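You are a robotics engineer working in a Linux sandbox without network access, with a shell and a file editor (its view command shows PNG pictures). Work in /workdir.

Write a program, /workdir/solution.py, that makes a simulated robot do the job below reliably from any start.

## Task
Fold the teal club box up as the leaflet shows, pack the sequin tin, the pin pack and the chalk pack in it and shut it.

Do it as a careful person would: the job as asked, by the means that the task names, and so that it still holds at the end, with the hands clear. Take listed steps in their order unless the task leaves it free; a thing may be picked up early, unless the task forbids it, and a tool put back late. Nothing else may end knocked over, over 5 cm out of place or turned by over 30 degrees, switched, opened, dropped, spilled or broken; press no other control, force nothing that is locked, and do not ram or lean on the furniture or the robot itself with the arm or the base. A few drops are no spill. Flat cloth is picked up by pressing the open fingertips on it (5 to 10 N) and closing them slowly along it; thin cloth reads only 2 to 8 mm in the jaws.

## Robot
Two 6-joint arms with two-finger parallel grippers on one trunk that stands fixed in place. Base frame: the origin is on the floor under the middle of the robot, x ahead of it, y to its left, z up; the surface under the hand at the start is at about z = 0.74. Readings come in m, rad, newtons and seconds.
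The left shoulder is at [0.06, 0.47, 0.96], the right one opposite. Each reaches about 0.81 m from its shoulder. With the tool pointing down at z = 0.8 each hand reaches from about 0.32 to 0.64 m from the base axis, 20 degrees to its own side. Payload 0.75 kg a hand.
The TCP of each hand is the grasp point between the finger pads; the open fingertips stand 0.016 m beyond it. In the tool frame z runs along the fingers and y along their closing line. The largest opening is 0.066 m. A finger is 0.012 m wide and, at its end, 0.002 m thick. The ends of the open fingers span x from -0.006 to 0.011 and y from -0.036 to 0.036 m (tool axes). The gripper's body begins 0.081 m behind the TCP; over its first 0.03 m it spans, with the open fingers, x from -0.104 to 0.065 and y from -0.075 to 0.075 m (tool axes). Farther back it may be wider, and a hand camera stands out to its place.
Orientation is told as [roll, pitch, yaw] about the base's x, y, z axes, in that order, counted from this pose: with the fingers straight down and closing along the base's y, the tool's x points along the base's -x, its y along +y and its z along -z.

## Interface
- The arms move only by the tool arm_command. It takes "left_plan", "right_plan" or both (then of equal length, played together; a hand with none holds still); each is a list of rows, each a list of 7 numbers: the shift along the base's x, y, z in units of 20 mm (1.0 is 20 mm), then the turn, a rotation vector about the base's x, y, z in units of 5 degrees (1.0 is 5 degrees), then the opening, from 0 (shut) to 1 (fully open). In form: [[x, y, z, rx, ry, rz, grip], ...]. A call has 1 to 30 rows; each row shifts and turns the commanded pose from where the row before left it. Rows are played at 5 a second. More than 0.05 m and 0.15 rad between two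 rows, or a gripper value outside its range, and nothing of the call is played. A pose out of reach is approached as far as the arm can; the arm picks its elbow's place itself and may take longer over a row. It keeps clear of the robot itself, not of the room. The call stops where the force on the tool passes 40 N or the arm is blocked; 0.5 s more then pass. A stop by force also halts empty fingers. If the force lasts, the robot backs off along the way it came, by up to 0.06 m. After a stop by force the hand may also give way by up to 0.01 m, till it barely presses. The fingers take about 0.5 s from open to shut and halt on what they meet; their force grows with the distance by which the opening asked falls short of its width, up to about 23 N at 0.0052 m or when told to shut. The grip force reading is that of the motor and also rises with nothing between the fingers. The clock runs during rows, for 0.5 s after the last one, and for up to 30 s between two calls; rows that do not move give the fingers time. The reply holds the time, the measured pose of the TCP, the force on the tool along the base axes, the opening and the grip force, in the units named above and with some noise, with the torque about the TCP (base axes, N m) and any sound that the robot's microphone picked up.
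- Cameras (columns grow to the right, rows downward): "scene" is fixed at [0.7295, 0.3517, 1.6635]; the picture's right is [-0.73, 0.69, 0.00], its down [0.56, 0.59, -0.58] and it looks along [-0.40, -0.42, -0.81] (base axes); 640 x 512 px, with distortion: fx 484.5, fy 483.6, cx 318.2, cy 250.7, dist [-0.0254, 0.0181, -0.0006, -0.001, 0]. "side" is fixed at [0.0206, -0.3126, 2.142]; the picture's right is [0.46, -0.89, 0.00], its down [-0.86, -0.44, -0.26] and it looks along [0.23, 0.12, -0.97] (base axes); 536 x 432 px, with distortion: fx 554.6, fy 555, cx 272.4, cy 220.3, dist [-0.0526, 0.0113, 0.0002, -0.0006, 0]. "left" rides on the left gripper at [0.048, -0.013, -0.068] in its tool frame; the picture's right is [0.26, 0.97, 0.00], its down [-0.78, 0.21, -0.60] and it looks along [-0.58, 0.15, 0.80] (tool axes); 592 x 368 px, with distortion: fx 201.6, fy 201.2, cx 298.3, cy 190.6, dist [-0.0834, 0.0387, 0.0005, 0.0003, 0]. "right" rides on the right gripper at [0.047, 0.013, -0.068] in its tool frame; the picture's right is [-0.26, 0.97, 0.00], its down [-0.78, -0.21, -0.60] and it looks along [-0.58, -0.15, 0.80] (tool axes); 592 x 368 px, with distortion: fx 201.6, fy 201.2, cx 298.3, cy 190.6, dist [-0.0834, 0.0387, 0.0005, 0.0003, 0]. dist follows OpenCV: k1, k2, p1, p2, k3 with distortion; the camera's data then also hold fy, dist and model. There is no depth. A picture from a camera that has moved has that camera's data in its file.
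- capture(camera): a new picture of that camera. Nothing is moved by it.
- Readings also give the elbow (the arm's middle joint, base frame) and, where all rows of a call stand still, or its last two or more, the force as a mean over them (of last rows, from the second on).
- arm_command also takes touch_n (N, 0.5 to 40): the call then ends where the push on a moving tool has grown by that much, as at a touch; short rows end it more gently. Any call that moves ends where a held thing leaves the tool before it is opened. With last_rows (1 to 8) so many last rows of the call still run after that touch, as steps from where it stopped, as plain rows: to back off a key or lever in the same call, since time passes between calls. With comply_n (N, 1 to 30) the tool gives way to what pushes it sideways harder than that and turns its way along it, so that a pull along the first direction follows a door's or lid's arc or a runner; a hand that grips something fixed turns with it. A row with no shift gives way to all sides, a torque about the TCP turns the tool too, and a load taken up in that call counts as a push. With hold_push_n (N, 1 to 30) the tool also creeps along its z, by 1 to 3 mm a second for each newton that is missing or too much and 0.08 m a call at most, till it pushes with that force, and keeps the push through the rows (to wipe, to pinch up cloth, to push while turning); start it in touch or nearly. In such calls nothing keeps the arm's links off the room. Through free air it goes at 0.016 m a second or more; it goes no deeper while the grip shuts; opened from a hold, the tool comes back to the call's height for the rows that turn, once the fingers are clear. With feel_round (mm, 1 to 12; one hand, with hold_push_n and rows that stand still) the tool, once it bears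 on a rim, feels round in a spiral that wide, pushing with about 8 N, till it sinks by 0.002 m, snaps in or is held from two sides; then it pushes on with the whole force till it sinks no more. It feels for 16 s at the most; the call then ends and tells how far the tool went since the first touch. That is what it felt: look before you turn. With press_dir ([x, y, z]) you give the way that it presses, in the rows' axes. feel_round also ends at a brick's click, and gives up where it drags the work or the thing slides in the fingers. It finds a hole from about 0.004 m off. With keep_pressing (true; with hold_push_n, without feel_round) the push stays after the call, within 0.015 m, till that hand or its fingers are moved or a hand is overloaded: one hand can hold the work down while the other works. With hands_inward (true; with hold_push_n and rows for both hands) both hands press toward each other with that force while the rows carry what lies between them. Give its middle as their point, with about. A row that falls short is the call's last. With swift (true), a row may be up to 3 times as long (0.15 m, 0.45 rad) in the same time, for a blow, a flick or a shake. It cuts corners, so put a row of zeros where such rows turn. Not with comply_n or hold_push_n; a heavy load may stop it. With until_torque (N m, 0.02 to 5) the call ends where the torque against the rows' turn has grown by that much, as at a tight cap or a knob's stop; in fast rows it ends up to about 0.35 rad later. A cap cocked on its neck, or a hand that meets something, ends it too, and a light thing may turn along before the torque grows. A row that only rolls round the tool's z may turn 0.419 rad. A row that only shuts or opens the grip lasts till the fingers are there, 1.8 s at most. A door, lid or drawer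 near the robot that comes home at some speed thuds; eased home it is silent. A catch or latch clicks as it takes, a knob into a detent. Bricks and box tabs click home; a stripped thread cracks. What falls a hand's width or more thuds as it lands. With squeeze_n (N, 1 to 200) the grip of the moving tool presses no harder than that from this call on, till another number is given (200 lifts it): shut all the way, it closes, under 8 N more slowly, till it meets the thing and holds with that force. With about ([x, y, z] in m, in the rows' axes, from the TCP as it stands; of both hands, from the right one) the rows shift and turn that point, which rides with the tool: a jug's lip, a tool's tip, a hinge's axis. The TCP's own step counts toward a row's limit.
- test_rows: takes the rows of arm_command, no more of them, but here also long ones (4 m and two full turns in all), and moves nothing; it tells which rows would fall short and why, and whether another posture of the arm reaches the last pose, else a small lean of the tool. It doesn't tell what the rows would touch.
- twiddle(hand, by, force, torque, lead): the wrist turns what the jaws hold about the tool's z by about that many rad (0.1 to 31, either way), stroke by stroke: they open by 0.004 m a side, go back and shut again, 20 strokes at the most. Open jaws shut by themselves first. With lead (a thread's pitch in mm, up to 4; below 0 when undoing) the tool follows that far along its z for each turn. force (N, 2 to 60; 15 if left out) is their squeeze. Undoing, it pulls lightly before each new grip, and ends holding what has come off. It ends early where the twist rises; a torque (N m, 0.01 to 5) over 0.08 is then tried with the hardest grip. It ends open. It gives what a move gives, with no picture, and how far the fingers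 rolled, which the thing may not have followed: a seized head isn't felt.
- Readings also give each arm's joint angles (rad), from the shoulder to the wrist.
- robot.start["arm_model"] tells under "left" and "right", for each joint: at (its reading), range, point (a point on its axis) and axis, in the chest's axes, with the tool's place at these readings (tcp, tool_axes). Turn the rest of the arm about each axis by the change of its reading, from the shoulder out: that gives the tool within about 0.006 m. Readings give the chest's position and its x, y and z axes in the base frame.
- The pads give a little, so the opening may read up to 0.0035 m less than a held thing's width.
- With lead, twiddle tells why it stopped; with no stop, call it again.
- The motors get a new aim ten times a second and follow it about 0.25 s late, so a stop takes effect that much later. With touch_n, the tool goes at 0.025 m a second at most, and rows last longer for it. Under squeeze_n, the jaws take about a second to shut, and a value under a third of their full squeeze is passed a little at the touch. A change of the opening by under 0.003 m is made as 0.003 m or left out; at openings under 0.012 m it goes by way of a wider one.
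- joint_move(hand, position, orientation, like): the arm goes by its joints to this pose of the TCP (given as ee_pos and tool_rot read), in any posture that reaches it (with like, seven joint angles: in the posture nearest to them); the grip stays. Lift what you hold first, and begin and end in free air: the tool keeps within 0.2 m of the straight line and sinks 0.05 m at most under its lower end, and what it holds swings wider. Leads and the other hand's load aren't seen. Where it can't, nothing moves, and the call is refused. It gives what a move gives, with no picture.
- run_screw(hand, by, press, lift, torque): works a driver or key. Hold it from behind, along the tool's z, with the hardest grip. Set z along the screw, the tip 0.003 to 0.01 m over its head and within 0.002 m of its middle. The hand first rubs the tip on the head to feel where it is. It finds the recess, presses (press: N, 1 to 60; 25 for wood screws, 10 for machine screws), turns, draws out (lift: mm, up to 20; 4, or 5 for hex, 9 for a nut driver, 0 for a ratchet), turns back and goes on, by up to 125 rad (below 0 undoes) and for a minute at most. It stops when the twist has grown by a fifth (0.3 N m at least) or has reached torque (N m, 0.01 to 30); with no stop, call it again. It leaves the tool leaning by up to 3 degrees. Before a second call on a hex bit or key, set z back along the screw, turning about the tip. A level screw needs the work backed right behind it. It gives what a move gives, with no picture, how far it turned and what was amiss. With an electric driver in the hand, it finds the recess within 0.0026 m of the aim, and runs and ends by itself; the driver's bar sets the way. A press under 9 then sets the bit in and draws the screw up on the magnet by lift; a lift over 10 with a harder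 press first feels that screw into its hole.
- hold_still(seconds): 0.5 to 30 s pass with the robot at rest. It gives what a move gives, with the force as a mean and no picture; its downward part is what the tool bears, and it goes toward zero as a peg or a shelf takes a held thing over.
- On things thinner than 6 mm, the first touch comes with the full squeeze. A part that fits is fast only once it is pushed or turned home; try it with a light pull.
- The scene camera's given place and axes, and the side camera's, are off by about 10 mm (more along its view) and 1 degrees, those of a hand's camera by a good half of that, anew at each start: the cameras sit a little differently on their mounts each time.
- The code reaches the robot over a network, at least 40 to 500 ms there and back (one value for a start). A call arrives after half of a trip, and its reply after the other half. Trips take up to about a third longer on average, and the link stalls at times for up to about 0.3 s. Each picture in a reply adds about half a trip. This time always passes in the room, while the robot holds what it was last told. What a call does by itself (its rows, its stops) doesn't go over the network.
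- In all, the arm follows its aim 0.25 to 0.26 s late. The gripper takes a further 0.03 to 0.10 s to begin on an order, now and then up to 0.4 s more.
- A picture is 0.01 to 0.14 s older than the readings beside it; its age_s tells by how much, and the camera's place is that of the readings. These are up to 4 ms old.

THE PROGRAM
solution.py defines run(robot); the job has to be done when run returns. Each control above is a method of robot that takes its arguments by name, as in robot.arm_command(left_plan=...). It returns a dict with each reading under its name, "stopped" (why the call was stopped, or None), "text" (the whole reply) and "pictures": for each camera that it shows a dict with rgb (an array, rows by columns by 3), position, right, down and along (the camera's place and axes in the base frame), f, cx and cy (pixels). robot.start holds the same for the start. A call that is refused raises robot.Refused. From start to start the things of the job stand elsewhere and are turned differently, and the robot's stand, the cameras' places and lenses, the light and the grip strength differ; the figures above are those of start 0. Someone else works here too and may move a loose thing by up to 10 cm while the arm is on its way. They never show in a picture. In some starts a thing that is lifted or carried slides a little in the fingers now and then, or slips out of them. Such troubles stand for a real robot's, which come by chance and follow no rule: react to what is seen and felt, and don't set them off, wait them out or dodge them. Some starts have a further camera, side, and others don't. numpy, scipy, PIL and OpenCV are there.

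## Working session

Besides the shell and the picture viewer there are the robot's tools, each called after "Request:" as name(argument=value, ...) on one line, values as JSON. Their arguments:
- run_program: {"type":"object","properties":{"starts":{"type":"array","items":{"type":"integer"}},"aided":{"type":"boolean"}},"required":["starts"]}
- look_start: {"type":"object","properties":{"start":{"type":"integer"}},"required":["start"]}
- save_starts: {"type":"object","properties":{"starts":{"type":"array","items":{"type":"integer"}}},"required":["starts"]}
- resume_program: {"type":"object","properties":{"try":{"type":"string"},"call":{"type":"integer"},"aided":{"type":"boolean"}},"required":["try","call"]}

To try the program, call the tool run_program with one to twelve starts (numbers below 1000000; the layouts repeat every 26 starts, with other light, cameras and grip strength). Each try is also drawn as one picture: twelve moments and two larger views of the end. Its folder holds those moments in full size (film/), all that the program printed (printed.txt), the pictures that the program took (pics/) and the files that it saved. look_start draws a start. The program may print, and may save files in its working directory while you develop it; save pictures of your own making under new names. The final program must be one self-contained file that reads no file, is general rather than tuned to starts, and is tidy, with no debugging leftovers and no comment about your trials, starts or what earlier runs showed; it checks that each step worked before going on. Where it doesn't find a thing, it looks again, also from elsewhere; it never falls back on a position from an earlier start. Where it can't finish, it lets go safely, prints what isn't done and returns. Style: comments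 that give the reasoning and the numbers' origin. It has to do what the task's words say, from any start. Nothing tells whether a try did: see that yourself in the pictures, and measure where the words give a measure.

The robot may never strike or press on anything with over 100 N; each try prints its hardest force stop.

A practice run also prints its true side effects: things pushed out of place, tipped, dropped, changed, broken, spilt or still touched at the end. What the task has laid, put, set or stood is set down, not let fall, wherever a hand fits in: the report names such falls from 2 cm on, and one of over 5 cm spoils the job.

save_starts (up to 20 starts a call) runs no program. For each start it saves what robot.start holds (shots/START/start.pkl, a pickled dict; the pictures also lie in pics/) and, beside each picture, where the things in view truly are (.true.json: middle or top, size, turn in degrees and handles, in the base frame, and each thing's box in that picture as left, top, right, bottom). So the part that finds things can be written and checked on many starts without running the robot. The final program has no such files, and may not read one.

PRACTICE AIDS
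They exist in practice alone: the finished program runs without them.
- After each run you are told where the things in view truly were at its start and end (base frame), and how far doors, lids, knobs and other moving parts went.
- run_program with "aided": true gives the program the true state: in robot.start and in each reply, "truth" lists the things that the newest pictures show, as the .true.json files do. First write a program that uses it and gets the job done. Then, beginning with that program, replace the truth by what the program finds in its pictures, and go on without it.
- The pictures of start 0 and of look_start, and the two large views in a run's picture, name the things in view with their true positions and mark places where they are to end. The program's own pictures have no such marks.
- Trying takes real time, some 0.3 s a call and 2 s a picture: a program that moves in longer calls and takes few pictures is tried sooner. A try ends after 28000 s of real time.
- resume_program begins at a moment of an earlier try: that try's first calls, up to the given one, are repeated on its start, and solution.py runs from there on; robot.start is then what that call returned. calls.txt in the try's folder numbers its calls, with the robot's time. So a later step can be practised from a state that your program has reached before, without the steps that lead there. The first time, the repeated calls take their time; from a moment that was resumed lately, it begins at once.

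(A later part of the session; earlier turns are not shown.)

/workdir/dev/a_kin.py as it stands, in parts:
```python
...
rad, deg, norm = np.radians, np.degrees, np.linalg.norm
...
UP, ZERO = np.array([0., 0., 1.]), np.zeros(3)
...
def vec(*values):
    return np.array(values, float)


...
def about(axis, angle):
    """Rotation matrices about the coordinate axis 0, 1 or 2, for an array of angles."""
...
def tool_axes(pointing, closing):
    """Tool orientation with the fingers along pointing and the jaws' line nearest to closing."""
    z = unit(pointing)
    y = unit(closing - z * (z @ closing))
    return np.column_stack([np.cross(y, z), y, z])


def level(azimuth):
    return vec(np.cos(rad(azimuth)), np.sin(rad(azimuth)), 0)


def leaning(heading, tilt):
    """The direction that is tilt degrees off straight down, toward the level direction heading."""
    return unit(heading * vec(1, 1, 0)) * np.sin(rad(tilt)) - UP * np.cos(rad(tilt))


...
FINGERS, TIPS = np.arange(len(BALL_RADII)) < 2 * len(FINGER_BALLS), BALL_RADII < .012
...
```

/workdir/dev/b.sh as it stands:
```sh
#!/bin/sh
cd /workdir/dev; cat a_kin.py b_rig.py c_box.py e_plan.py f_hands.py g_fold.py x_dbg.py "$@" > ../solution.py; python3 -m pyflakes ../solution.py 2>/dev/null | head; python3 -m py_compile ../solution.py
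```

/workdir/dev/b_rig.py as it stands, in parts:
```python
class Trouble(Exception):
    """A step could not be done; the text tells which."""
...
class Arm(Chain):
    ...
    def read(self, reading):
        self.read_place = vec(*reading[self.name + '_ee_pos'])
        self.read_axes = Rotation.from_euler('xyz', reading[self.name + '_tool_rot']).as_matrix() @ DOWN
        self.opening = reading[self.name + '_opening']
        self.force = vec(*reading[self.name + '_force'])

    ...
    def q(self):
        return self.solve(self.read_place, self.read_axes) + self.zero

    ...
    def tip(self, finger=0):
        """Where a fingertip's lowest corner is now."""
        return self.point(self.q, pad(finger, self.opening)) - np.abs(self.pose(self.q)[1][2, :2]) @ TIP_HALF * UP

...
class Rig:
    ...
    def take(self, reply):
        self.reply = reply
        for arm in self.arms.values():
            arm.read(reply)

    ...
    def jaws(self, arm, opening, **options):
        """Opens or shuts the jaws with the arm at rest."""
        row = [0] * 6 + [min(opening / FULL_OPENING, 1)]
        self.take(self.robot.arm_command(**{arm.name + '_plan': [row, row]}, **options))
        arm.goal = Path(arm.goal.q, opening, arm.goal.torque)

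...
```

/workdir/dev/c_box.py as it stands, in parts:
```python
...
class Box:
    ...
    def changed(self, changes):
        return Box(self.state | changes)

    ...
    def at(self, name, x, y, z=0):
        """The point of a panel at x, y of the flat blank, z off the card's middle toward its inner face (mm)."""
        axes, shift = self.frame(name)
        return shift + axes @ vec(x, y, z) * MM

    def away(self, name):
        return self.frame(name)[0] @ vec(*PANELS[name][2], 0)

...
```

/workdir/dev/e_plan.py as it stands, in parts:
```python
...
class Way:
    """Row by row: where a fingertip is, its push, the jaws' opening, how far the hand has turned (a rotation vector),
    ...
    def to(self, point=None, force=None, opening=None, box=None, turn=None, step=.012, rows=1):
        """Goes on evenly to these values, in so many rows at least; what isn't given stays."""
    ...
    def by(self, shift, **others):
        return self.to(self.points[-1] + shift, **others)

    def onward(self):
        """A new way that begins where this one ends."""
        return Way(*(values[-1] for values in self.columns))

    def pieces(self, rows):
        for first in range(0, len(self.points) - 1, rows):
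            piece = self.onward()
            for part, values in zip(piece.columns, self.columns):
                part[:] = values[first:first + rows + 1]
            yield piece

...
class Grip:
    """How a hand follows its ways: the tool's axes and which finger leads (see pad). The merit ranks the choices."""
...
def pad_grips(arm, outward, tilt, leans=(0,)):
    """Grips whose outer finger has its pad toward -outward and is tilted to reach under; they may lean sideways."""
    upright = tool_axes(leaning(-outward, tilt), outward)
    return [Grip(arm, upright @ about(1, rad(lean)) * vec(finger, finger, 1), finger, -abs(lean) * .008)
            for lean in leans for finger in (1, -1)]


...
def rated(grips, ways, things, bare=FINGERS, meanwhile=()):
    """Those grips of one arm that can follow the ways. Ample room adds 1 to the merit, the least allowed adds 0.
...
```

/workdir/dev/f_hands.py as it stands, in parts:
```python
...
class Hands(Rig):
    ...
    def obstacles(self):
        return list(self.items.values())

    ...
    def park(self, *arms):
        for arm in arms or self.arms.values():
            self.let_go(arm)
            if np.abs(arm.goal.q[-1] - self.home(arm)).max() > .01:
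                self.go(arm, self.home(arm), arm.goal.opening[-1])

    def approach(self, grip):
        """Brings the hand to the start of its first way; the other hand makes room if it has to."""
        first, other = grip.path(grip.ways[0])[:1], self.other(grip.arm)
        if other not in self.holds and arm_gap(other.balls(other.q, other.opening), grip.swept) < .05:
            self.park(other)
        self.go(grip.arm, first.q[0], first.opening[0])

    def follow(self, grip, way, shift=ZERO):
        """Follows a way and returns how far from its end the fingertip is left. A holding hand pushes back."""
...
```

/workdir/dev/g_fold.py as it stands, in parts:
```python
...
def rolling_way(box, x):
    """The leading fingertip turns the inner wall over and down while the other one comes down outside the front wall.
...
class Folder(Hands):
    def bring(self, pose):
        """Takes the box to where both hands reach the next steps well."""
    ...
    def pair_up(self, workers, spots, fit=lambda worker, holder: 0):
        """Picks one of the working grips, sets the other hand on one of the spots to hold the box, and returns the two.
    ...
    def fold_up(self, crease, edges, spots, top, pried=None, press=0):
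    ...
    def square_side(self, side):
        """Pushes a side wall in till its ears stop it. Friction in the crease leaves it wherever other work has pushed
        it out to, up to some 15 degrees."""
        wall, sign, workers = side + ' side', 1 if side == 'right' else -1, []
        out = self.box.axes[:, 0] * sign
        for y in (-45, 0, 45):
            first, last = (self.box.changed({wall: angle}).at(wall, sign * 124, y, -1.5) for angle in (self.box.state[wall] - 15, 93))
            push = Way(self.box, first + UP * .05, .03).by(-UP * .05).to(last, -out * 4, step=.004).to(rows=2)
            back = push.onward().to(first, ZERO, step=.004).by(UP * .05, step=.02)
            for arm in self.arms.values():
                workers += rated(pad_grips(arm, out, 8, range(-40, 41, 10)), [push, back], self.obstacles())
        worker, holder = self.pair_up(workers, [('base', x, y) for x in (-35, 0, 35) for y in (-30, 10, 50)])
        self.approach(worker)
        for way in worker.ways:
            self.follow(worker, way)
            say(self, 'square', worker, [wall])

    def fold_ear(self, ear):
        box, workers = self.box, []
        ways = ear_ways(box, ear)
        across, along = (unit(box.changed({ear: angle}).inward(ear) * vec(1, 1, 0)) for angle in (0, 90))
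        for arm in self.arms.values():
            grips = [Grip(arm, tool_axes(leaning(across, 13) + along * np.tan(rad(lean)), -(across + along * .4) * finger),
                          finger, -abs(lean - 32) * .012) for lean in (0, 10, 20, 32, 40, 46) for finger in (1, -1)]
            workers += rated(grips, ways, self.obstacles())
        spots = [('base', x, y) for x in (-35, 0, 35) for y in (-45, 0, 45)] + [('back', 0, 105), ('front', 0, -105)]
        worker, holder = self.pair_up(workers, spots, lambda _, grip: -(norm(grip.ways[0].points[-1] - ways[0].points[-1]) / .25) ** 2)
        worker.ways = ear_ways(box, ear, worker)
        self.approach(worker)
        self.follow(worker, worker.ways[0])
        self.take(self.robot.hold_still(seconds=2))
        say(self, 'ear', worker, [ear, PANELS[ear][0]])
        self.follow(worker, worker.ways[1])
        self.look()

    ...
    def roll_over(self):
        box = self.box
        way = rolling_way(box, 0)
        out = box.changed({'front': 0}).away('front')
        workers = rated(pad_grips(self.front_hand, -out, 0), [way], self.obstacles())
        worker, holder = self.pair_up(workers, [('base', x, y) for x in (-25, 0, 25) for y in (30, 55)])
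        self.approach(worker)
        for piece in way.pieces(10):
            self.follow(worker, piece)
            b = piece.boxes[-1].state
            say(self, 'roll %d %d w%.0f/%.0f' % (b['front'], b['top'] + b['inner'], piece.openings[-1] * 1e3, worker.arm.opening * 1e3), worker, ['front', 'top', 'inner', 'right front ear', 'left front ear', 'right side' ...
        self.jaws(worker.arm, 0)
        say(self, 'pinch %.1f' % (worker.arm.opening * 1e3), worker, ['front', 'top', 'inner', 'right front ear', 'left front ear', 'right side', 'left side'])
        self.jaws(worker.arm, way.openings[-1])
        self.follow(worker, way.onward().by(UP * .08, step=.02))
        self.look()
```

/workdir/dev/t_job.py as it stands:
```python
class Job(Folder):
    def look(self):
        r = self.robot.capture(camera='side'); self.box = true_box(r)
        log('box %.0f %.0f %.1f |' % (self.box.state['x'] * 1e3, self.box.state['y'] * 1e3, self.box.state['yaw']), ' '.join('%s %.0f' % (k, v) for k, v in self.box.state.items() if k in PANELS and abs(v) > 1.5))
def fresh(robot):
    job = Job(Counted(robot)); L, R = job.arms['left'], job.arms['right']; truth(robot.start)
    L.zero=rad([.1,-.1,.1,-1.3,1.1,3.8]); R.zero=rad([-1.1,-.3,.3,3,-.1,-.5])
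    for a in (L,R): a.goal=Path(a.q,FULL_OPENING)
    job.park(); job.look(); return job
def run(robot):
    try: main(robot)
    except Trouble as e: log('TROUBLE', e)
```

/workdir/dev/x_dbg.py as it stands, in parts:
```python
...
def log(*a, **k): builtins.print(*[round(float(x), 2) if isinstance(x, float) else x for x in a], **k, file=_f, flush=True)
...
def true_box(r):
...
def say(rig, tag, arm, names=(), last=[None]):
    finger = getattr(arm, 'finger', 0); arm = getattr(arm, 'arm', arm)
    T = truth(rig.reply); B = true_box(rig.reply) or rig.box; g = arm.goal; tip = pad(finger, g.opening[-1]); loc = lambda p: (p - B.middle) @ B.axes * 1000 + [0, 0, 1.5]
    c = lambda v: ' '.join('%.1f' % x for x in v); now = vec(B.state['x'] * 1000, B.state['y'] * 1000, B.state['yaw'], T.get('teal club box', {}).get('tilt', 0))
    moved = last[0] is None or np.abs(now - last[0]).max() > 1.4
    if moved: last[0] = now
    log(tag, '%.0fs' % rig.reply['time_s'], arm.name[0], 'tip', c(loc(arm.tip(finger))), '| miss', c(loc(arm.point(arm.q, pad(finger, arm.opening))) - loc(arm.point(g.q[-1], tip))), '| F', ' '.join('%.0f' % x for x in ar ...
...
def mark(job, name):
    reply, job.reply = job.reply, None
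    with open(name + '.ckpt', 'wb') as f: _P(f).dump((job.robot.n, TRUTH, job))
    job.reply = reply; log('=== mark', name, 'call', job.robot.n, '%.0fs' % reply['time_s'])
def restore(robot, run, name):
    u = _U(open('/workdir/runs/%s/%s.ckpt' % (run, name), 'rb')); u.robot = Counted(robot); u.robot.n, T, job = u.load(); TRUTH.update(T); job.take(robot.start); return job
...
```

```bash
cd /workdir/dev; cat ../runs/037_start23/printed.txt | tail -5; cat > t6.py <<'EOF'
def main(robot):
    job = restore(robot,'035_start23','square'); L, R = job.arms['left'], job.arms['right']; box=job.box
    N=['front','top','inner']
    way = rolling_way(box, 0)
    out = box.changed({'front': 0}).away('front')
    workers = rated(pad_grips(job.front_hand, -out, 0), [way], job.obstacles())
    worker, holder = job.pair_up(workers, [('base', x, y) for x in (-25, 0, 25) for y in (30, 55)])
    job.approach(worker)
    job.follow(worker, way); say(job,'rolled',worker,N)
    job.worker=worker
    mark(job,'stroke')
    job.jaws(R,0); say(job,'pinch %.1f'%(R.opening*1e3),worker,N)
    mark(job,'pinch')
    w=Way(box,worker.tip(),0.)
    for f in (10,20,30):
        w=w.onward().to(force=-UP*f,rows=3).to(rows=2); job.follow(worker,w); say(job,'down',worker,N); log(job.reply['text'][-300:] if f==30 else '')
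    job.follow(worker,w.onward().to(force=ZERO,rows=2)); say(job,'ease',worker,N)
    job.jaws(R,.03); say(job,'open',worker,N)
    for k in range(3):
        job.take(job.robot.hold_still(seconds=3)); say(job,'wait',worker,N)
EOF
./b.sh t_job.py t6.py
```

```text
    ~~~~^^
  File "solution.py", line 1026, in view
    job.approach(gs[0]); job.robot.capture(camera='left'); job.park(L)
                 ~~^^^
IndexError: list index out of range
```

Request:
resume_program(try="035_start23", call=104, aided=true)

```text
start 23: the program ran to its end; ended at 401 s after 12 calls; force stops 0; side effects: club box is still touched; picture: runs/038_start23/film.png
truly, at the start (base frame, m): teal club box middle [0.392, -0.147, 0.741], turned -6.0 degrees; sequin tin middle [0.557, -0.383, 0.75], turned -59.0 degrees; teal club box inside top [0.392, -0.145, 0.743], turned -6.0 degrees; pin pack middle [0.311, -0.419, 0.75], turned -86.0 degrees; chalk pack middle [0.303, 0.243, 0.749], turned -34.0 degrees; teal club box left lid wing middle [0.313, 0.071, 0.741], turned to 0.0 degrees (shut 90.0, open 0.0); teal club box left back ear middle [0.293, -0.031, 0.741], turned to 0.0 degrees (shut 90.0, open 0.0); teal club box lid middle [0.413, 0.058, 0.741], turned to 0.0 degrees (shut 90.0, open 0.0); teal club box back wall middle [0.403, -0.042, 0.741], turned to -0.0 degrees (shut 90.0, open 0.0); teal club box inner wall middle [0.376, -0.306, 0.741], turned to 0.0 degrees (shut 90.0, open 0.0); teal club box left side middle [0.282, -0.136, 0.741], turned to 0.0 degrees (shut 90.0, open 0.0); teal club box lid flap middle [0.423, 0.154, 0.741], turned to 0.0 degrees (shut 90.0, open 0.0); teal club box wall top middle [0.378, -0.28, 0.741], turned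 to -0.0 degrees (shut 90.0, open 0.0); teal club box front wall middle [0.381, -0.252, 0.741], turned to -0.0 degrees (shut 90.0, open 0.0); teal club box right front ear middle [0.491, -0.265, 0.741], turned to -0.0 degrees (shut 90.0, open 0.0); teal club box right lid wing middle [0.513, 0.051, 0.741], turned to 0.0 degrees (shut 90.0, open 0.0)
truly, at the end (base frame, m): teal club box middle [0.401, -0.065, 0.741], turned 1.0 degrees; sequin tin middle [0.557, -0.383, 0.75], turned -59.0 degrees; teal club box inside top [0.401, -0.063, 0.743], turned 1.0 degrees; pin pack middle [0.311, -0.419, 0.75], turned -86.0 degrees; chalk pack middle [0.287, 0.246, 0.749], turned -38.0 degrees; teal club box inner wall middle [0.402, -0.14, 0.767], turned to 103.0 degrees (shut 90.0, open 0.0); teal club box front wall middle [0.403, -0.147, 0.766], turned to 89.6 degrees (shut 90.0, open 0.0); teal club box wall top middle [0.403, -0.144, 0.79], turned to 75.9 degrees (shut 90.0, open 0.0); teal club box back wall middle [0.4, 0.041, 0.742], turned to 0.0 degrees (shut 90.0, open 0.0); teal club box right front ear middle [0.46, -0.143, 0.766], turned to 89.6 degrees (shut 90.0, open 0.0); teal club box right back ear middle [0.46, 0.02, 0.766], turned to 77.4 degrees (shut 90.0, open 0.0); teal club box left back ear middle [0.34, 0.017, 0.766], turned to 80.5 degrees (shut 90.0, open 0.0); teal club box right side middle [0.488, -0.064, 0.766], turned to 89.5 degrees (shut 90.0, open 0.0); teal club box left side middle [0.315, -0.066, 0.766], turned to 89.8 degrees (shut 90.0, open 0.0); teal club box lid middle [0.398, 0.141, 0.742], turned to -0.0 degrees (shut 90.0, open 0.0); teal club box right lid wing middle [0.499, 0.146, 0.742], turned to 0.1 degrees (shut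 90.0, open 0.0)
truly, parts that move: teal club box left lid wing turns from 90 (shut) to 0 (open) degrees: 0 at the start, 0 to 0 on the way, 0 at the end; teal club box left back ear turns from 90 (shut) to 0 (open) degrees: 0 at the start, 0 to 80.5 on the way, 80.5 at the end; teal club box lid turns from 90 (shut) to 0 (open) degrees: 0 at the start, 0 to 0 on the way, -0 at the end; teal club box back wall turns from 90 (shut) to 0 (open) degrees: -0 at the start, -0 to -0 on the way, 0 at the end; teal club box inner wall turns from 90 (shut) to 0 (open) degrees: 0 at the start, 0 to 109.8 on the way, 103 at the end; teal club box left side turns from 90 (shut) to 0 (open) degrees: 0 at the start, 0 to 90 on the way, 89.8 at the end; teal club box lid flap turns from 90 (shut) to 0 (open) degrees: 0 at the start, 0 to 0 on the way, 0 at the end; teal club box wall top turns from 90 (shut) to 0 (open) degrees: -0 at the start, -0 to 97.7 on the way, 75.9 at the end
```

```bash
cd /workdir; cat $(ls -d runs/*/ | tail -1)out.txt
```

```text
pair 2 471 1.4 right 1.0 0.8 22.12
rolled 380s r tip -1.5 -53.7 11.1 | miss -1.3 5.1 2.2 | F 0 2 3 | 90.0 97.7 55.9 | box 401.2 -65.4 0.9 0.0
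=== mark stroke call 107 380s
pinch 14.2 382s r tip -0.9 -66.9 10.6 | miss -0.7 8.3 1.7 | F -4 -5 14 | 90.0 71.3 100.6
=== mark pinch call 108 382s
down 383s r tip -0.4 -72.7 9.8 | miss 0.4 -5.7 -0.6 | F -6 -7 14 | 90.3 70.3 109.8

down 385s r tip -0.3 -72.8 9.8 | miss 0.5 -5.7 -0.7 | F -5 -7 25 | 90.3 70.9 109.2

down 387s r tip -0.3 -72.8 9.5 | miss 0.5 -5.7 -1.0 | F -4 -6 31 | 90.3 73.3 107.0
-0.058, 0.93, -2.37]
right_elbow: [0.2299, -0.299, 1.1489]
left joints allow a turn about the tool's z of: [4.189, -1.745]
right joints allow a turn about the tool's z of: [5.411, -0.698]
chest position: [-0.0007, 0.0002, 0.9598]
chest axes: [[1.0, 0.0, 0.0008], [0.0, 1.0, 0.0], [-0.0008, 0.0, 1.0]]
ease 388s r tip -0.7 -72.7 9.4 | miss 0.5 -5.6 -1.1 | F -4 -6 4 | 90.3 74.5 105.8
open 390s r tip 0.2 -56.5 9.6 | miss 1.4 -4.2 -0.9 | F -1 -1 1 | 89.6 74.9 104.0
wait 393s r tip 0.7 -55.5 10.3 | miss 1.8 -3.3 -0.3 | F -2 0 -0 | 89.6 75.3 103.5
wait 397s r tip 0.8 -55.1 10.5 | miss 1.9 -2.8 -0.0 | F -1 -0 -0 | 89.6 75.6 103.2
wait 401s r tip 0.7 -54.7 10.7 | miss 1.9 -2.5 0.1 | F 1 -0 -1 | 89.6 75.9 103.0
```

```bash
cd /workdir/dev; cat > t6.py <<'EOF'
def main(robot):
    job = restore(robot,'038_start23','stroke'); L, R = job.arms['left'], job.arms['right']; box=job.box
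    N=['front','top','inner']; worker=job.worker
    job.jaws(R,0); say(job,'pinch %.1f'%(R.opening*1e3),worker,N)
    job.jaws(R,0); say(job,'pinch %.1f'%(R.opening*1e3),worker,N)
    w=Way(box,worker.tip(),0.)
    for f in (25,):
        w=w.onward().to(force=-UP*f,rows=5).to(rows=5); job.follow(worker,w); say(job,'down',worker,N)
    job.follow(worker,w.onward().to(force=ZERO,rows=2)); say(job,'ease',worker,N)
    job.jaws(R,.024); say(job,'open',worker,N)
    g=Grip(R,worker.axes,0); p=box.at('base',0,-77.5,51)
    w=Way(box,g.tip(),.024).by(UP*.05,step=.02).to(p+UP*.006,opening=0.,rows=2).to(p,rows=2); job.follow(g,w); say(job,'on',g,N)
    for f in (8,16,24,32):
        w=w.onward().to(force=-UP*f,rows=3).to(rows=2); job.follow(g,w); say(job,'press',g,N)
    job.follow(g,w.onward().by(UP*.002,force=ZERO,rows=2).by(UP*.04)); say(job,'up',g,N)
    for k in range(2):
        job.take(job.robot.hold_still(seconds=3)); say(job,'wait',worker,N)
    job.look(); mark(job,'rolled')
EOF
./b.sh t_job.py t6.py
```

```text
(no output)
```

Request:
resume_program(try="038_start23", call=107, aided=true)

```text
start 23: the program ran to its end; ended at 407 s after 14 calls; force stops 0; side effects: club box is still touched; picture: runs/039_start23/film.png
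truly, at the start (base frame, m): teal club box middle [0.392, -0.147, 0.741], turned -6.0 degrees; sequin tin middle [0.557, -0.383, 0.75], turned -59.0 degrees; teal club box inside top [0.392, -0.145, 0.743], turned -6.0 degrees; pin pack middle [0.311, -0.419, 0.75], turned -86.0 degrees; chalk pack middle [0.303, 0.243, 0.749], turned -34.0 degrees; teal club box left lid wing middle [0.313, 0.071, 0.741], turned to 0.0 degrees (shut 90.0, open 0.0); teal club box left back ear middle [0.293, -0.031, 0.741], turned to 0.0 degrees (shut 90.0, open 0.0); teal club box lid middle [0.413, 0.058, 0.741], turned to 0.0 degrees (shut 90.0, open 0.0); teal club box back wall middle [0.403, -0.042, 0.741], turned to -0.0 degrees (shut 90.0, open 0.0); teal club box inner wall middle [0.376, -0.306, 0.741], turned to 0.0 degrees (shut 90.0, open 0.0); teal club box left side middle [0.282, -0.136, 0.741], turned to 0.0 degrees (shut 90.0, open 0.0); teal club box lid flap middle [0.423, 0.154, 0.741], turned to 0.0 degrees (shut 90.0, open 0.0); teal club box wall top middle [0.378, -0.28, 0.741], turned to -0.0 degrees (shut 90.0, open 0.0); teal club box front wall middle [0.381, -0.252, 0.741], turned to -0.0 degrees (shut 90.0, open 0.0); teal club box right front ear middle [0.491, -0.265, 0.741], turned to -0.0 degrees (shut 90.0, open 0.0); teal club box right lid wing middle [0.513, 0.051, 0.741], turned to 0.0 degrees (shut 90.0, open 0.0)
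truly, at the end (base frame, m): teal club box middle [0.401, -0.065, 0.741], turned 1.0 degrees; sequin tin middle [0.557, -0.383, 0.75], turned -59.0 degrees; teal club box inside top [0.401, -0.064, 0.743], turned 1.0 degrees; pin pack middle [0.311, -0.419, 0.75], turned -86.0 degrees; chalk pack middle [0.287, 0.246, 0.749], turned -38.0 degrees; teal club box back wall middle [0.4, 0.041, 0.742], turned to 0.0 degrees (shut 90.0, open 0.0); teal club box wall top middle [0.402, -0.144, 0.79], turned to 81.5 degrees (shut 90.0, open 0.0); teal club box right back ear middle [0.46, 0.02, 0.766], turned to 77.4 degrees (shut 90.0, open 0.0); teal club box left back ear middle [0.34, 0.017, 0.766], turned to 80.5 degrees (shut 90.0, open 0.0); teal club box inner wall middle [0.402, -0.14, 0.767], turned to 97.5 degrees (shut 90.0, open 0.0); teal club box front wall middle [0.402, -0.147, 0.766], turned to 89.5 degrees (shut 90.0, open 0.0); teal club box right side middle [0.488, -0.064, 0.766], turned to 89.6 degrees (shut 90.0, open 0.0); teal club box left side middle [0.315, -0.066, 0.766], turned to 89.8 degrees (shut 90.0, open 0.0); teal club box lid middle [0.398, 0.141, 0.742], turned to -0.0 degrees (shut 90.0, open 0.0); teal club box right lid wing middle [0.499, 0.146, 0.742], turned to 0.1 degrees (shut 90.0, open 0.0); teal club box left lid wing middle [0.298, 0.143, 0.742], turned to 0.1 degrees (shut 90.0, open 0.0)
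truly, parts that move: teal club box left lid wing turns from 90 (shut) to 0 (open) degrees: 0 at the start, 0 to 0.1 on the way, 0.1 at the end; teal club box left back ear turns from 90 (shut) to 0 (open) degrees: 0 at the start, 0 to 80.5 on the way, 80.5 at the end; teal club box lid turns from 90 (shut) to 0 (open) degrees: 0 at the start, 0 to 0 on the way, -0 at the end; teal club box back wall turns from 90 (shut) to 0 (open) degrees: -0 at the start, -0 to -0 on the way, 0 at the end; teal club box inner wall turns from 90 (shut) to 0 (open) degrees: 0 at the start, 0 to 110.4 on the way, 97.5 at the end; teal club box left side turns from 90 (shut) to 0 (open) degrees: 0 at the start, 0 to 90 on the way, 89.8 at the end; teal club box lid flap turns from 90 (shut) to 0 (open) degrees: 0 at the start, 0 to 0 on the way, 0 at the end; teal club box wall top turns from 90 (shut) to 0 (open) degrees: -0 at the start, -0 to 97.7 on the way, 81.5 at the end
```

```bash
cd /workdir; cat $(ls -d runs/*/ | tail -1)out.txt
```

```text
pinch 14.4 382s r tip -1.1 -66.6 10.6 | miss -0.9 8.5 1.7 | F -3 -2 13 | 89.9 71.7 99.9 | box 401.2 -65.4 0.9 0.0
pinch 8.2 383s r tip -0.4 -72.9 10.1 | miss -0.4 2.5 1.2 | F -4 -1 13 | 90.0 69.7 110.4
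down 386s r tip -0.3 -72.9 9.8 | miss 0.1 0.0 -0.3 | F -2 -3 26 | 90.0 72.5 107.7
ease 387s r tip -0.3 -72.8 9.7 | miss 0.1 0.1 -0.4 | F -4 -4 4 | 90.0 73.4 106.9
open 388s r tip 0.1 -64.0 9.8 | miss 0.6 -3.2 -0.3 | F -1 -1 0 | 89.6 74.6 104.3
on 390s r tip 0.4 -78.2 51.7 | miss 0.4 -0.5 -0.7 | F -0 0 3 | 89.6 75.5 103.4
press 392s r tip 0.5 -78.1 51.3 | miss 0.4 -0.4 -1.2 | F 0 0 5 | 89.5 81.1 98.0 heard: click, click
press 394s r tip 0.5 -78.1 51.3 | miss 0.4 -0.4 -1.2 | F 0 1 14 | 89.5 81.1 98.0
press 396s r tip 0.6 -77.8 51.2 | miss 0.6 -0.1 -1.3 | F 1 0 24 | 89.9 81.1 98.0
press 397s r tip 0.6 -78.2 51.2 | miss 0.5 -0.5 -1.3 | F 0 0 30 | 89.5 81.5 97.5
up 399s r tip -0.5 -78.7 93.7 | miss -0.5 -1.0 -0.8 | F -1 0 -2 | 89.5 81.5 97.5
wait 403s r tip 0.3 -78.2 94.9 | miss 0.3 -0.5 0.5 | F 1 0 -2 | 89.5 81.5 97.5
wait 407s r tip 0.9 -77.7 96.0 | miss 0.9 0.0 1.6 | F -0 0 -0 | 89.5 81.5 97.5
box 401 -65 0.7 | front 90 top 82 inner 98 right side 90 right front ear 90 right back ear 77 left side 90 left front ear 90 left back ear 80
=== mark rolled call 121 407s
```

```bash
cd /workdir/dev
python3 - <<'EOF'
s=open('g_fold.py').read()
i=s.index("        for piece in way.pieces(10):")
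s=s[:i]+'''        self.follow(worker, way)
        self.jaws(worker.arm, 0)
        self.jaws(worker.arm, 0)
        self.follow(worker, Way(box, worker.tip()).to(force=-UP * 25, rows=5).to(rows=5).to(force=ZERO, rows=2))
        self.jaws(worker.arm, .024)
        presser, strip = Grip(worker.arm, worker.axes), box.at('base', 0, -77.5, 51)
        press = Way(box, presser.tip(), .024).by(UP * .05, step=.02).to(strip + UP * .006, opening=0., rows=2).to(strip, rows=2)
        self.follow(presser, press.to(force=-UP * 18, rows=5).to(rows=2).by(UP * .002, force=ZERO, rows=2).by(UP * .04))
        say(self, 'pressed', worker, ['front', 'top', 'inner'])
        self.look()

    def fold_wing(self, side):
        sign = 1 if side == 'right' else -1
        self.fold_up(side + ' wing', [(side + ' wing', 121 * sign, y) for y in (190, 210, 230, 250)],
                     [('lid', x * sign, y) for x in (-45, -10, 15) for y in (165, 190, 215, 240)], 154, press=8)

    def fold_flap(self):
        self.fold_up('flap', [('flap', x, 322) for x in (-40, -20, 0, 20, 40)],
                     [('lid', x, y) for x in (-40, -20, 0, 20, 40) for y in (160, 190)], 154, press=8)
'''
open('g_fold.py','w').write(s)
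EOF
cat > t6.py <<'EOF'
def main(robot):
    job = restore(robot,'039_start23','rolled'); L, R = job.arms['left'], job.arms['right']; box=job.box
    job.bring(vec(.415,-.10,3.5)); mark(job,'p3')
    job.fold_flap(); mark(job,'flap')
    job.fold_wing('right'); mark(job,'wing')
    job.fold_wing('left'); mark(job,'wings')
EOF
./b.sh t_job.py t6.py
```

```text
(no output)
```

Request:
resume_program(try="039_start23", call=121, aided=true)

```text
start 23: the program ran to its end; ended at 477 s after 24 calls; force stops 0; side effects: club box lid is still touched; picture: runs/040_start23/film.png
truly, at the start (base frame, m): teal club box middle [0.392, -0.147, 0.741], turned -6.0 degrees; sequin tin middle [0.557, -0.383, 0.75], turned -59.0 degrees; teal club box inside top [0.392, -0.145, 0.743], turned -6.0 degrees; pin pack middle [0.311, -0.419, 0.75], turned -86.0 degrees; chalk pack middle [0.303, 0.243, 0.749], turned -34.0 degrees; teal club box left lid wing middle [0.313, 0.071, 0.741], turned to 0.0 degrees (shut 90.0, open 0.0); teal club box left back ear middle [0.293, -0.031, 0.741], turned to 0.0 degrees (shut 90.0, open 0.0); teal club box lid middle [0.413, 0.058, 0.741], turned to 0.0 degrees (shut 90.0, open 0.0); teal club box back wall middle [0.403, -0.042, 0.741], turned to -0.0 degrees (shut 90.0, open 0.0); teal club box inner wall middle [0.376, -0.306, 0.741], turned to 0.0 degrees (shut 90.0, open 0.0); teal club box left side middle [0.282, -0.136, 0.741], turned to 0.0 degrees (shut 90.0, open 0.0); teal club box lid flap middle [0.423, 0.154, 0.741], turned to 0.0 degrees (shut 90.0, open 0.0); teal club box wall top middle [0.378, -0.28, 0.741], turned to -0.0 degrees (shut 90.0, open 0.0); teal club box front wall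 middle [0.381, -0.252, 0.741], turned to -0.0 degrees (shut 90.0, open 0.0); teal club box right front ear middle [0.491, -0.265, 0.741], turned to -0.0 degrees (shut 90.0, open 0.0); teal club box right lid wing middle [0.513, 0.051, 0.741], turned to 0.0 degrees (shut 90.0, open 0.0)
truly, at the end (base frame, m): teal club box middle [0.407, -0.118, 0.742], turned 2.0 degrees; sequin tin middle [0.557, -0.383, 0.75], turned -59.0 degrees; teal club box inside top [0.407, -0.116, 0.743], turned 2.0 degrees; pin pack middle [0.311, -0.419, 0.75], turned -86.0 degrees; chalk pack middle [0.284, 0.246, 0.749], turned -40.0 degrees; teal club box lid middle [0.402, 0.088, 0.741], turned to 0.1 degrees (shut 90.0, open 0.0); teal club box back wall middle [0.404, -0.012, 0.742], turned to -0.1 degrees (shut 90.0, open 0.0); teal club box lid flap middle [0.399, 0.184, 0.742], turned to 1.5 degrees (shut 90.0, open 0.0); teal club box left lid wing middle [0.301, 0.089, 0.742], turned to 0.1 degrees (shut 90.0, open 0.0); teal club box left back ear middle [0.345, -0.037, 0.766], turned to 80.4 degrees (shut 90.0, open 0.0); teal club box right back ear middle [0.465, -0.032, 0.766], turned to 77.3 degrees (shut 90.0, open 0.0); teal club box right lid wing middle [0.502, 0.094, 0.742], turned to 0.1 degrees (shut 90.0, open 0.0); teal club box left side middle [0.321, -0.12, 0.766], turned to 89.8 degrees (shut 90.0, open 0.0); teal club box right side middle [0.494, -0.116, 0.766], turned to 89.6 degrees (shut 90.0, open 0.0); teal club box inner wall middle [0.409, -0.193, 0.767], turned to 97.5 degrees (shut 90.0, open 0.0); teal club box wall top middle [0.409, -0.196, 0.79], turned to 81.5 degrees (shut 90.0, open 0.0)
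truly, parts that move: teal club box left lid wing turns from 90 (shut) to 0 (open) degrees: 0 at the start, 0 to 0.1 on the way, 0.1 at the end; teal club box left back ear turns from 90 (shut) to 0 (open) degrees: 0 at the start, 0 to 80.5 on the way, 80.4 at the end; teal club box lid turns from 90 (shut) to 0 (open) degrees: 0 at the start, 0 to 0.2 on the way, 0.1 at the end; teal club box back wall turns from 90 (shut) to 0 (open) degrees: -0 at the start, -1 to -0 on the way, -0.1 at the end; teal club box inner wall turns from 90 (shut) to 0 (open) degrees: 0 at the start, 0 to 110.4 on the way, 97.5 at the end; teal club box left side turns from 90 (shut) to 0 (open) degrees: 0 at the start, 0 to 90 on the way, 89.8 at the end; teal club box lid flap turns from 90 (shut) to 0 (open) degrees: 0 at the start, 0 to 1.5 on the way, 1.5 at the end; teal club box wall top turns from 90 (shut) to 0 (open) degrees: -0 at the start, -0 to 97.7 on the way, 81.5 at the end
```

```bash
cd /workdir; cat $(ls -d runs/*/ | tail -1)out.txt
```

```text
shift 424s r tip -86.4 -34.9 24.5 | miss 0.1 0.1 -0.5 | F 1 0 1 | 89.6 89.8 | box 401.2 -65.2 0.7 0.0
shift 427s r tip -85.7 -36.3 25.5 | miss 0.6 -0.9 0.5 | F 2 3 -1 | 89.6 89.8 | box 414.4 -99.0 3.9 1.0
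shift 430s r tip -86.4 -36.4 95.2 | miss -0.1 -1.2 0.2 | F 0 -0 -1 | 89.6 89.8
box 414 -99 3.9 | front 90 top 82 inner 98 right side 90 right front ear 90 right back ear 77 left side 90 left front ear 90 left back ear 80
=== mark p3 call 129 430s
pair 10 790 0.92 left 1.0 0.29 34.9
hold 441s r tip -19.5 159.3 2.5 | miss 0.4 -0.6 -0.2 | F 1 0 21 | 
touch 449s l tip -2.7 324.0 0.8 | miss -0.6 -0.8 1.6 | F -0 11 1 | 0.3 | box 413.4 -102.1 3.4 0.0
lift 453s l tip -14.1 299.4 28.7 | miss -9.6 -23.5 2.3 | F 1 -1 -0 | 0.0 | box 410.0 -109.4 2.2 0.0
touch 462s l tip -8.3 324.3 1.0 | miss -5.5 -9.1 1.8 | F -3 8 1 | 0.0 | box 410.4 -110.9 2.6 0.0
lift 467s l tip -18.4 297.8 29.8 | miss -11.1 -23.9 3.1 | F -1 1 0 | 1.2 | box 406.6 -116.6 1.0 0.0
touch 475s l tip -14.8 324.7 1.4 | miss -8.7 -15.5 2.3 | F -1 4 -1 | 1.2
TROUBLE slipped
```

```bash
cd /workdir/dev; cat > t6.py <<'EOF'
def main(robot):
    job = restore(robot,'040_start23','p3'); L, R = job.arms['left'], job.arms['right']; box=job.box
    f0=job.follow
    def follow(grip, way, shift=ZERO):
        if norm(way.forces[-1])<3: return f0(grip,way,shift)
        for p in way.pieces(4):
            m=f0(grip,p,shift); say(job,'  w %s'%(p.forces[-1]@box.axes),grip,['flap','lid','back']); 
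            for a in job.holds: say(job,'  h',a)
        if len(way.points)>17: raise Trouble('end')
        return m
    job.follow=follow
    job.fold_flap()
EOF
./b.sh t_job.py t6.py
```

```text
(no output)
```

Request:
resume_program(try="040_start23", call=129, aided=true)

```text
start 23: the program ran to its end; ended at 459 s after 13 calls; force stops 0; side effects: club box lid is still touched; picture: runs/041_start23/film.png
truly, at the start (base frame, m): teal club box middle [0.392, -0.147, 0.741], turned -6.0 degrees; sequin tin middle [0.557, -0.383, 0.75], turned -59.0 degrees; teal club box inside top [0.392, -0.145, 0.743], turned -6.0 degrees; pin pack middle [0.311, -0.419, 0.75], turned -86.0 degrees; chalk pack middle [0.303, 0.243, 0.749], turned -34.0 degrees; teal club box left lid wing middle [0.313, 0.071, 0.741], turned to 0.0 degrees (shut 90.0, open 0.0); teal club box left back ear middle [0.293, -0.031, 0.741], turned to 0.0 degrees (shut 90.0, open 0.0); teal club box lid middle [0.413, 0.058, 0.741], turned to 0.0 degrees (shut 90.0, open 0.0); teal club box back wall middle [0.403, -0.042, 0.741], turned to -0.0 degrees (shut 90.0, open 0.0); teal club box inner wall middle [0.376, -0.306, 0.741], turned to 0.0 degrees (shut 90.0, open 0.0); teal club box left side middle [0.282, -0.136, 0.741], turned to 0.0 degrees (shut 90.0, open 0.0); teal club box lid flap middle [0.423, 0.154, 0.741], turned to 0.0 degrees (shut 90.0, open 0.0); teal club box wall top middle [0.378, -0.28, 0.741], turned to -0.0 degrees (shut 90.0, open 0.0); teal club box front wall middle [0.381, -0.252, 0.741], turned to -0.0 degrees (shut 90.0, open 0.0); teal club box right front ear middle [0.491, -0.265, 0.741], turned to -0.0 degrees (shut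 90.0, open 0.0); teal club box right lid wing middle [0.513, 0.051, 0.741], turned to 0.0 degrees (shut 90.0, open 0.0)
truly, at the end (base frame, m): teal club box middle [0.411, -0.107, 0.742], turned 3.0 degrees; sequin tin middle [0.557, -0.383, 0.75], turned -59.0 degrees; teal club box inside top [0.411, -0.105, 0.743], turned 3.0 degrees; pin pack middle [0.311, -0.419, 0.75], turned -86.0 degrees; chalk pack middle [0.284, 0.246, 0.749], turned -40.0 degrees; teal club box lid middle [0.401, 0.099, 0.741], turned to 0.0 degrees (shut 90.0, open 0.0); teal club box lid flap middle [0.397, 0.195, 0.742], turned to 0.2 degrees (shut 90.0, open 0.0); teal club box left lid wing middle [0.301, 0.098, 0.742], turned to 0.1 degrees (shut 90.0, open 0.0); teal club box back wall middle [0.406, -0.001, 0.741], turned to -0.0 degrees (shut 90.0, open 0.0); teal club box left back ear middle [0.347, -0.027, 0.766], turned to 80.5 degrees (shut 90.0, open 0.0); teal club box right lid wing middle [0.502, 0.107, 0.742], turned to 0.1 degrees (shut 90.0, open 0.0); teal club box right back ear middle [0.467, -0.02, 0.766], turned to 77.4 degrees (shut 90.0, open 0.0); teal club box left side middle [0.324, -0.111, 0.766], turned to 89.8 degrees (shut 90.0, open 0.0); teal club box right side middle [0.497, -0.103, 0.766], turned to 89.6 degrees (shut 90.0, open 0.0); teal club box inner wall middle [0.414, -0.182, 0.767], turned to 97.5 degrees (shut 90.0, open 0.0); teal club box wall top middle [0.414, -0.186, 0.79], turned to 81.5 degrees (shut 90.0, open 0.0)
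truly, parts that move: teal club box left lid wing turns from 90 (shut) to 0 (open) degrees: 0 at the start, 0 to 0.1 on the way, 0.1 at the end; teal club box left back ear turns from 90 (shut) to 0 (open) degrees: 0 at the start, 0 to 80.5 on the way, 80.5 at the end; teal club box lid turns from 90 (shut) to 0 (open) degrees: 0 at the start, -0.1 to 0.2 on the way, 0 at the end; teal club box back wall turns from 90 (shut) to 0 (open) degrees: -0 at the start, -1 to -0 on the way, -0 at the end; teal club box inner wall turns from 90 (shut) to 0 (open) degrees: 0 at the start, 0 to 97.5 on the way, 97.5 at the end; teal club box left side turns from 90 (shut) to 0 (open) degrees: 0 at the start, 0 to 89.8 on the way, 89.8 at the end; teal club box lid flap turns from 90 (shut) to 0 (open) degrees: 0 at the start, 0 to 12.4 on the way, 0.2 at the end; teal club box wall top turns from 90 (shut) to 0 (open) degrees: -0 at the start, -0 to 81.5 on the way, 81.5 at the end
```

```bash
cd /workdir; cat $(ls -d runs/*/ | tail -1)out.txt
```

```text
pair 10 790 0.92 left 1.0 0.29 34.9
hold 441s r tip -19.7 159.5 2.2 | miss 0.3 -0.5 -0.5 | F -0 0 22 |  | box 414.4 -99.1 3.9 0.0
  w [-0.  -2.7 -4. ] 446s l tip -0.9 329.6 0.3 | miss -0.9 5.0 1.1 | F -5 8 13 | 0.1 0.2 -0.2
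  h 446s r tip -19.9 159.9 2.1 | miss 0.1 0.0 -0.6 | F -1 -1 20 | 
  w [-0.  -7.  -6.3] 448s l tip -0.9 326.8 0.4 | miss -0.9 4.9 1.2 | F -4 11 14 | 0.1 0.2 -0.2
  h 448s r tip -25.4 164.2 2.3 | miss -5.5 4.3 -0.4 | F -1 -2 22 | 
  w [ -0. -12. -11.] 450s l tip -1.9 324.6 0.6 | miss -0.8 2.5 1.3 | F -3 14 12 | 0.1 0.2 -0.2
  h 450s r tip -33.5 170.4 2.3 | miss -12.9 10.3 -0.5 | F -0 0 19 | 
  w [ -0. -12.  -4.] 451s l tip -1.7 324.4 1.1 | miss -0.6 0.2 1.9 | F 1 11 1 | 0.8 0.1 -0.1 | box 413.8 -101.4 3.6 0.0
  h 451s r tip -33.2 172.5 2.4 | miss -13.0 10.5 -0.4 | F -0 0 24 | 
touch 451s l tip -1.7 324.4 1.1 | miss -0.6 0.2 1.9 | F 1 11 1 | 0.8
  w [  0.  -12.4   3.3] 453s l tip -3.0 323.6 9.9 | miss 1.1 -5.6 3.0 | F 1 8 -5 | 12.4 0.0 -0.0 | box 410.6 -106.6 2.5 0.0
  h 453s r tip -33.8 177.7 2.1 | miss -13.8 11.0 -0.6 | F 0 -0 20 | 
  w [ -0.  -12.8   0.8] 454s l tip -11.6 301.5 21.5 | miss -8.7 -26.6 7.0 | F 0 0 -1 | 0.2 0.0 -0.0
  h 454s r tip -34.3 178.6 2.3 | miss -14.9 11.3 -0.5 | F -1 -1 19 | 
  w [ -0.  -12.7  -1.8] 456s l tip -12.6 300.3 26.3 | miss -9.8 -24.7 4.6 | F 1 1 -2 | 0.2 0.0 -0.0
  h 456s r tip -34.4 178.7 2.3 | miss -15.0 11.4 -0.5 | F -0 -0 19 | 
  w [ -0.  -12.3  -3.7] 457s l tip -13.6 299.3 29.3 | miss -10.8 -22.4 2.6 | F 0 0 -2 | 0.2 0.0 -0.0
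  h 457s r tip -34.5 178.8 2.3 | miss -15.1 11.5 -0.5 | F -1 -0 19 | 
  w [ -0.  -12.3  -3.7] 458s l tip -13.5 299.3 29.4 | miss -10.8 -22.5 2.7 | F -1 0 0 | 0.2 0.0 -0.0
  h 458s r tip -34.6 178.8 2.3 | miss -15.2 11.5 -0.5 | F 0 1 20 | 
TROUBLE end
```

View /workdir/runs/040_start23/film.png

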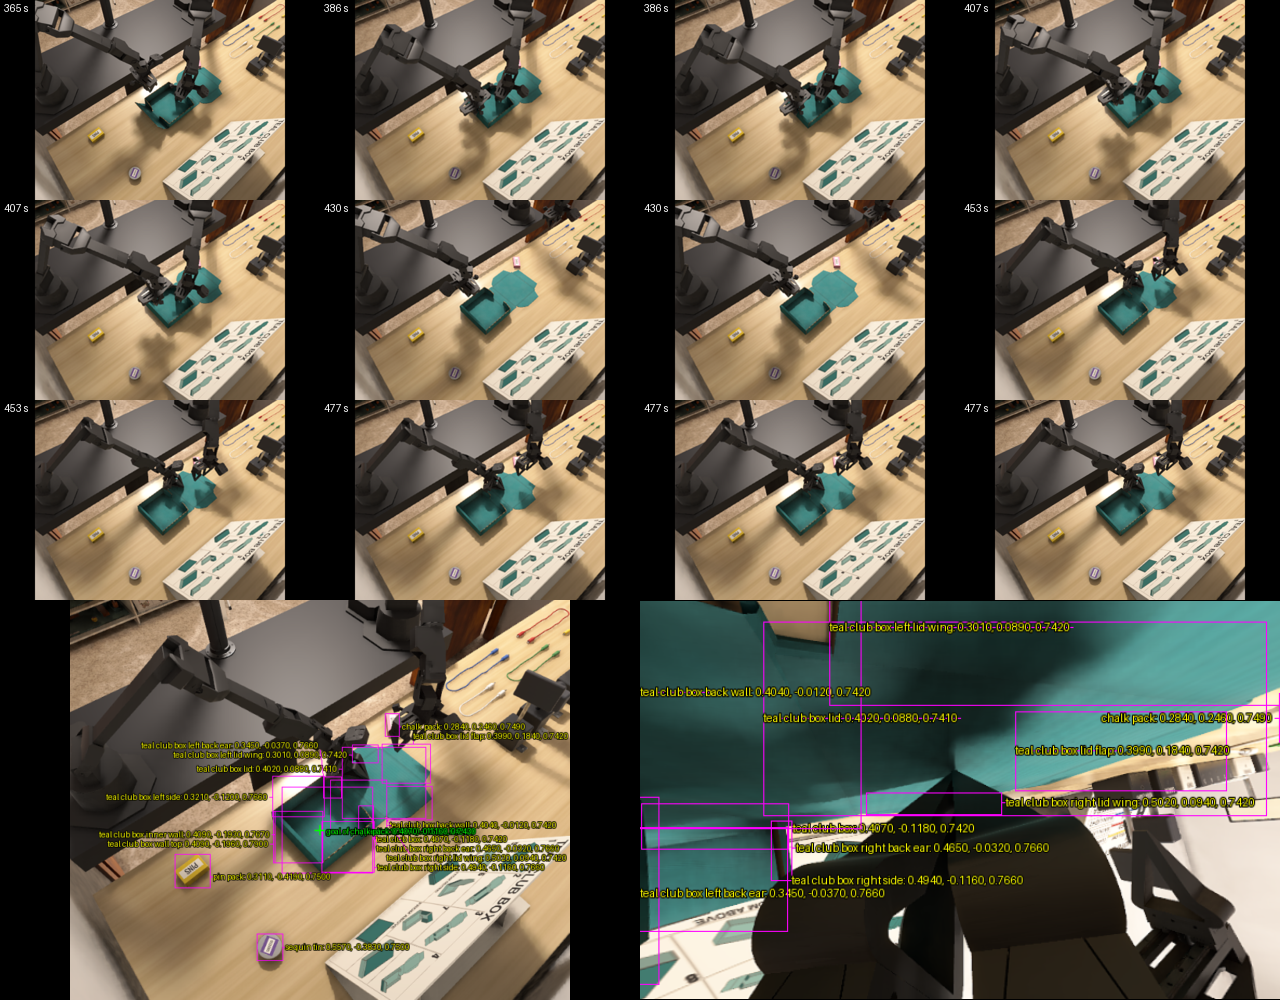

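```bash
cd /workdir/dev; cat > t6.py <<'EOF'
def main(robot):
    job = restore(robot,'040_start23','p3'); L, R = job.arms['left'], job.arms['right']; box=job.box
    job.park()
    for arm,spot in ((L,('lid',0,230)),(R,('base',0,20))):
      p=box.at(*spot,1.5); away=deg(np.arctan2(*(p-arm.shoulder)[1::-1])); tang=level(away+90)
      for tilt,roll,op in ((0,0,0),(15,0,0),(28,0,0),(28,180,0),(28,90,0),(45,0,0),(45,90,0),(28,90,.03)) if arm is L else ((15,0,0),(28,0,0),(28,90,0)):
        ax=tool_axes(leaning(level(away),tilt),level(away+90))@about(2,rad(roll))
        f=0 if not op else (1 if ax[2,1]<0 else -1)
        gs=rated([Grip(arm,ax,f)],[Way(box,p+UP*.05,op).to(p+UP*.004,step=.015)],[],TIPS if not op else FINGERS)
        if not gs: log('no',tilt,roll); continue
        g=gs[0]; job.approach(g); w=g.ways[0].by(-UP*.004).to(force=-UP*22,rows=3).to(rows=3); job.follow(g,w); t0=g.tip(); out=[]
        for F in (3,3,6,6):
            w=w.onward().to(force=-UP*22+tang*F).to(rows=4); job.follow(g,w); out.append((g.tip()-t0)@tang*1000)
        B=true_box(job.reply) or box
        log(arm.name,tilt,roll,op,'slide',np.array(out),'F',arm.force@tang,arm.force[2],'box',(B.middle-box.middle)@tang*1000,'q4',deg(arm.q[4])); box=job.box=B
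        job.follow(g,Way(box,g.tip(),op).by(UP*.002).by(UP*.05,step=.02))
      job.park(arm)
EOF
./b.sh t_job.py t6.py
```

```text
(no output)
```

Request:
resume_program(try="040_start23", call=129, aided=true)

```text
start 23: the program ran to its end; ended at 531 s after 45 calls; force stops 0; side effects: none; picture: runs/042_start23/film.png
truly, at the start (base frame, m): teal club box middle [0.392, -0.147, 0.741], turned -6.0 degrees; sequin tin middle [0.557, -0.383, 0.75], turned -59.0 degrees; teal club box inside top [0.392, -0.145, 0.743], turned -6.0 degrees; pin pack middle [0.311, -0.419, 0.75], turned -86.0 degrees; chalk pack middle [0.303, 0.243, 0.749], turned -34.0 degrees; teal club box left lid wing middle [0.313, 0.071, 0.741], turned to 0.0 degrees (shut 90.0, open 0.0); teal club box left back ear middle [0.293, -0.031, 0.741], turned to 0.0 degrees (shut 90.0, open 0.0); teal club box lid middle [0.413, 0.058, 0.741], turned to 0.0 degrees (shut 90.0, open 0.0); teal club box back wall middle [0.403, -0.042, 0.741], turned to -0.0 degrees (shut 90.0, open 0.0); teal club box inner wall middle [0.376, -0.306, 0.741], turned to 0.0 degrees (shut 90.0, open 0.0); teal club box left side middle [0.282, -0.136, 0.741], turned to 0.0 degrees (shut 90.0, open 0.0); teal club box lid flap middle [0.423, 0.154, 0.741], turned to 0.0 degrees (shut 90.0, open 0.0); teal club box wall top middle [0.378, -0.28, 0.741], turned to -0.0 degrees (shut 90.0, open 0.0); teal club box front wall middle [0.381, -0.252, 0.741], turned to -0.0 degrees (shut 90.0, open 0.0); teal club box right front ear middle [0.491, -0.265, 0.741], turned to -0.0 degrees (shut 90.0, open 0.0); teal club box right lid wing middle [0.513, 0.051, 0.741], turned to 0.0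 degrees (shut 90.0, open 0.0)
truly, at the end (base frame, m): teal club box middle [0.413, -0.098, 0.742], turned 4.0 degrees; sequin tin middle [0.557, -0.383, 0.75], turned -59.0 degrees; teal club box inside top [0.413, -0.096, 0.743], turned 4.0 degrees; pin pack middle [0.311, -0.419, 0.75], turned -86.0 degrees; chalk pack middle [0.284, 0.246, 0.749], turned -40.0 degrees; white lead middle [0.38, 0.503, 0.743]; white plug middle [0.359, 0.599, 0.746], turned 0.0 degrees; teal club box wall top middle [0.418, -0.177, 0.79], turned to 81.5 degrees (shut 90.0, open 0.0); teal club box lid flap middle [0.393, 0.203, 0.742], turned to 0.1 degrees (shut 90.0, open 0.0); white plug middle [0.401, 0.599, 0.746], turned 0.0 degrees; teal club box front wall middle [0.418, -0.18, 0.766], turned to 89.5 degrees (shut 90.0, open 0.0); teal club box inner wall middle [0.418, -0.173, 0.767], turned to 97.5 degrees (shut 90.0, open 0.0); teal club box left side middle [0.326, -0.104, 0.766], turned to 88.6 degrees (shut 90.0, open 0.0); teal club box left lid wing middle [0.299, 0.104, 0.742], turned to 0.1 degrees (shut 90.0, open 0.0); teal club box lid middle [0.399, 0.108, 0.741], turned to 0.0 degrees (shut 90.0, open 0.0); teal club box right lid wing middle [0.499, 0.117, 0.742], turned to 0.1 degrees (shut 90.0, open 0.0)
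truly, parts that move: teal club box left lid wing turns from 90 (shut) to 0 (open) degrees: 0 at the start, 0 to 0.1 on the way, 0.1 at the end; teal club box left back ear turns from 90 (shut) to 0 (open) degrees: 0 at the start, 0 to 80.5 on the way, 80.5 at the end; teal club box lid turns from 90 (shut) to 0 (open) degrees: 0 at the start, 0 to 0.2 on the way, 0 at the end; teal club box back wall turns from 90 (shut) to 0 (open) degrees: -0 at the start, -0.2 to -0 on the way, -0 at the end; teal club box inner wall turns from 90 (shut) to 0 (open) degrees: 0 at the start, 0 to 97.5 on the way, 97.5 at the end; teal club box left side turns from 90 (shut) to 0 (open) degrees: 0 at the start, 0 to 89.8 on the way, 88.6 at the end; teal club box lid flap turns from 90 (shut) to 0 (open) degrees: 0 at the start, 0 to 0.1 on the way, 0.1 at the end; teal club box wall top turns from 90 (shut) to 0 (open) degrees: -0 at the start, -0 to 81.5 on the way, 81.5 at the end
```

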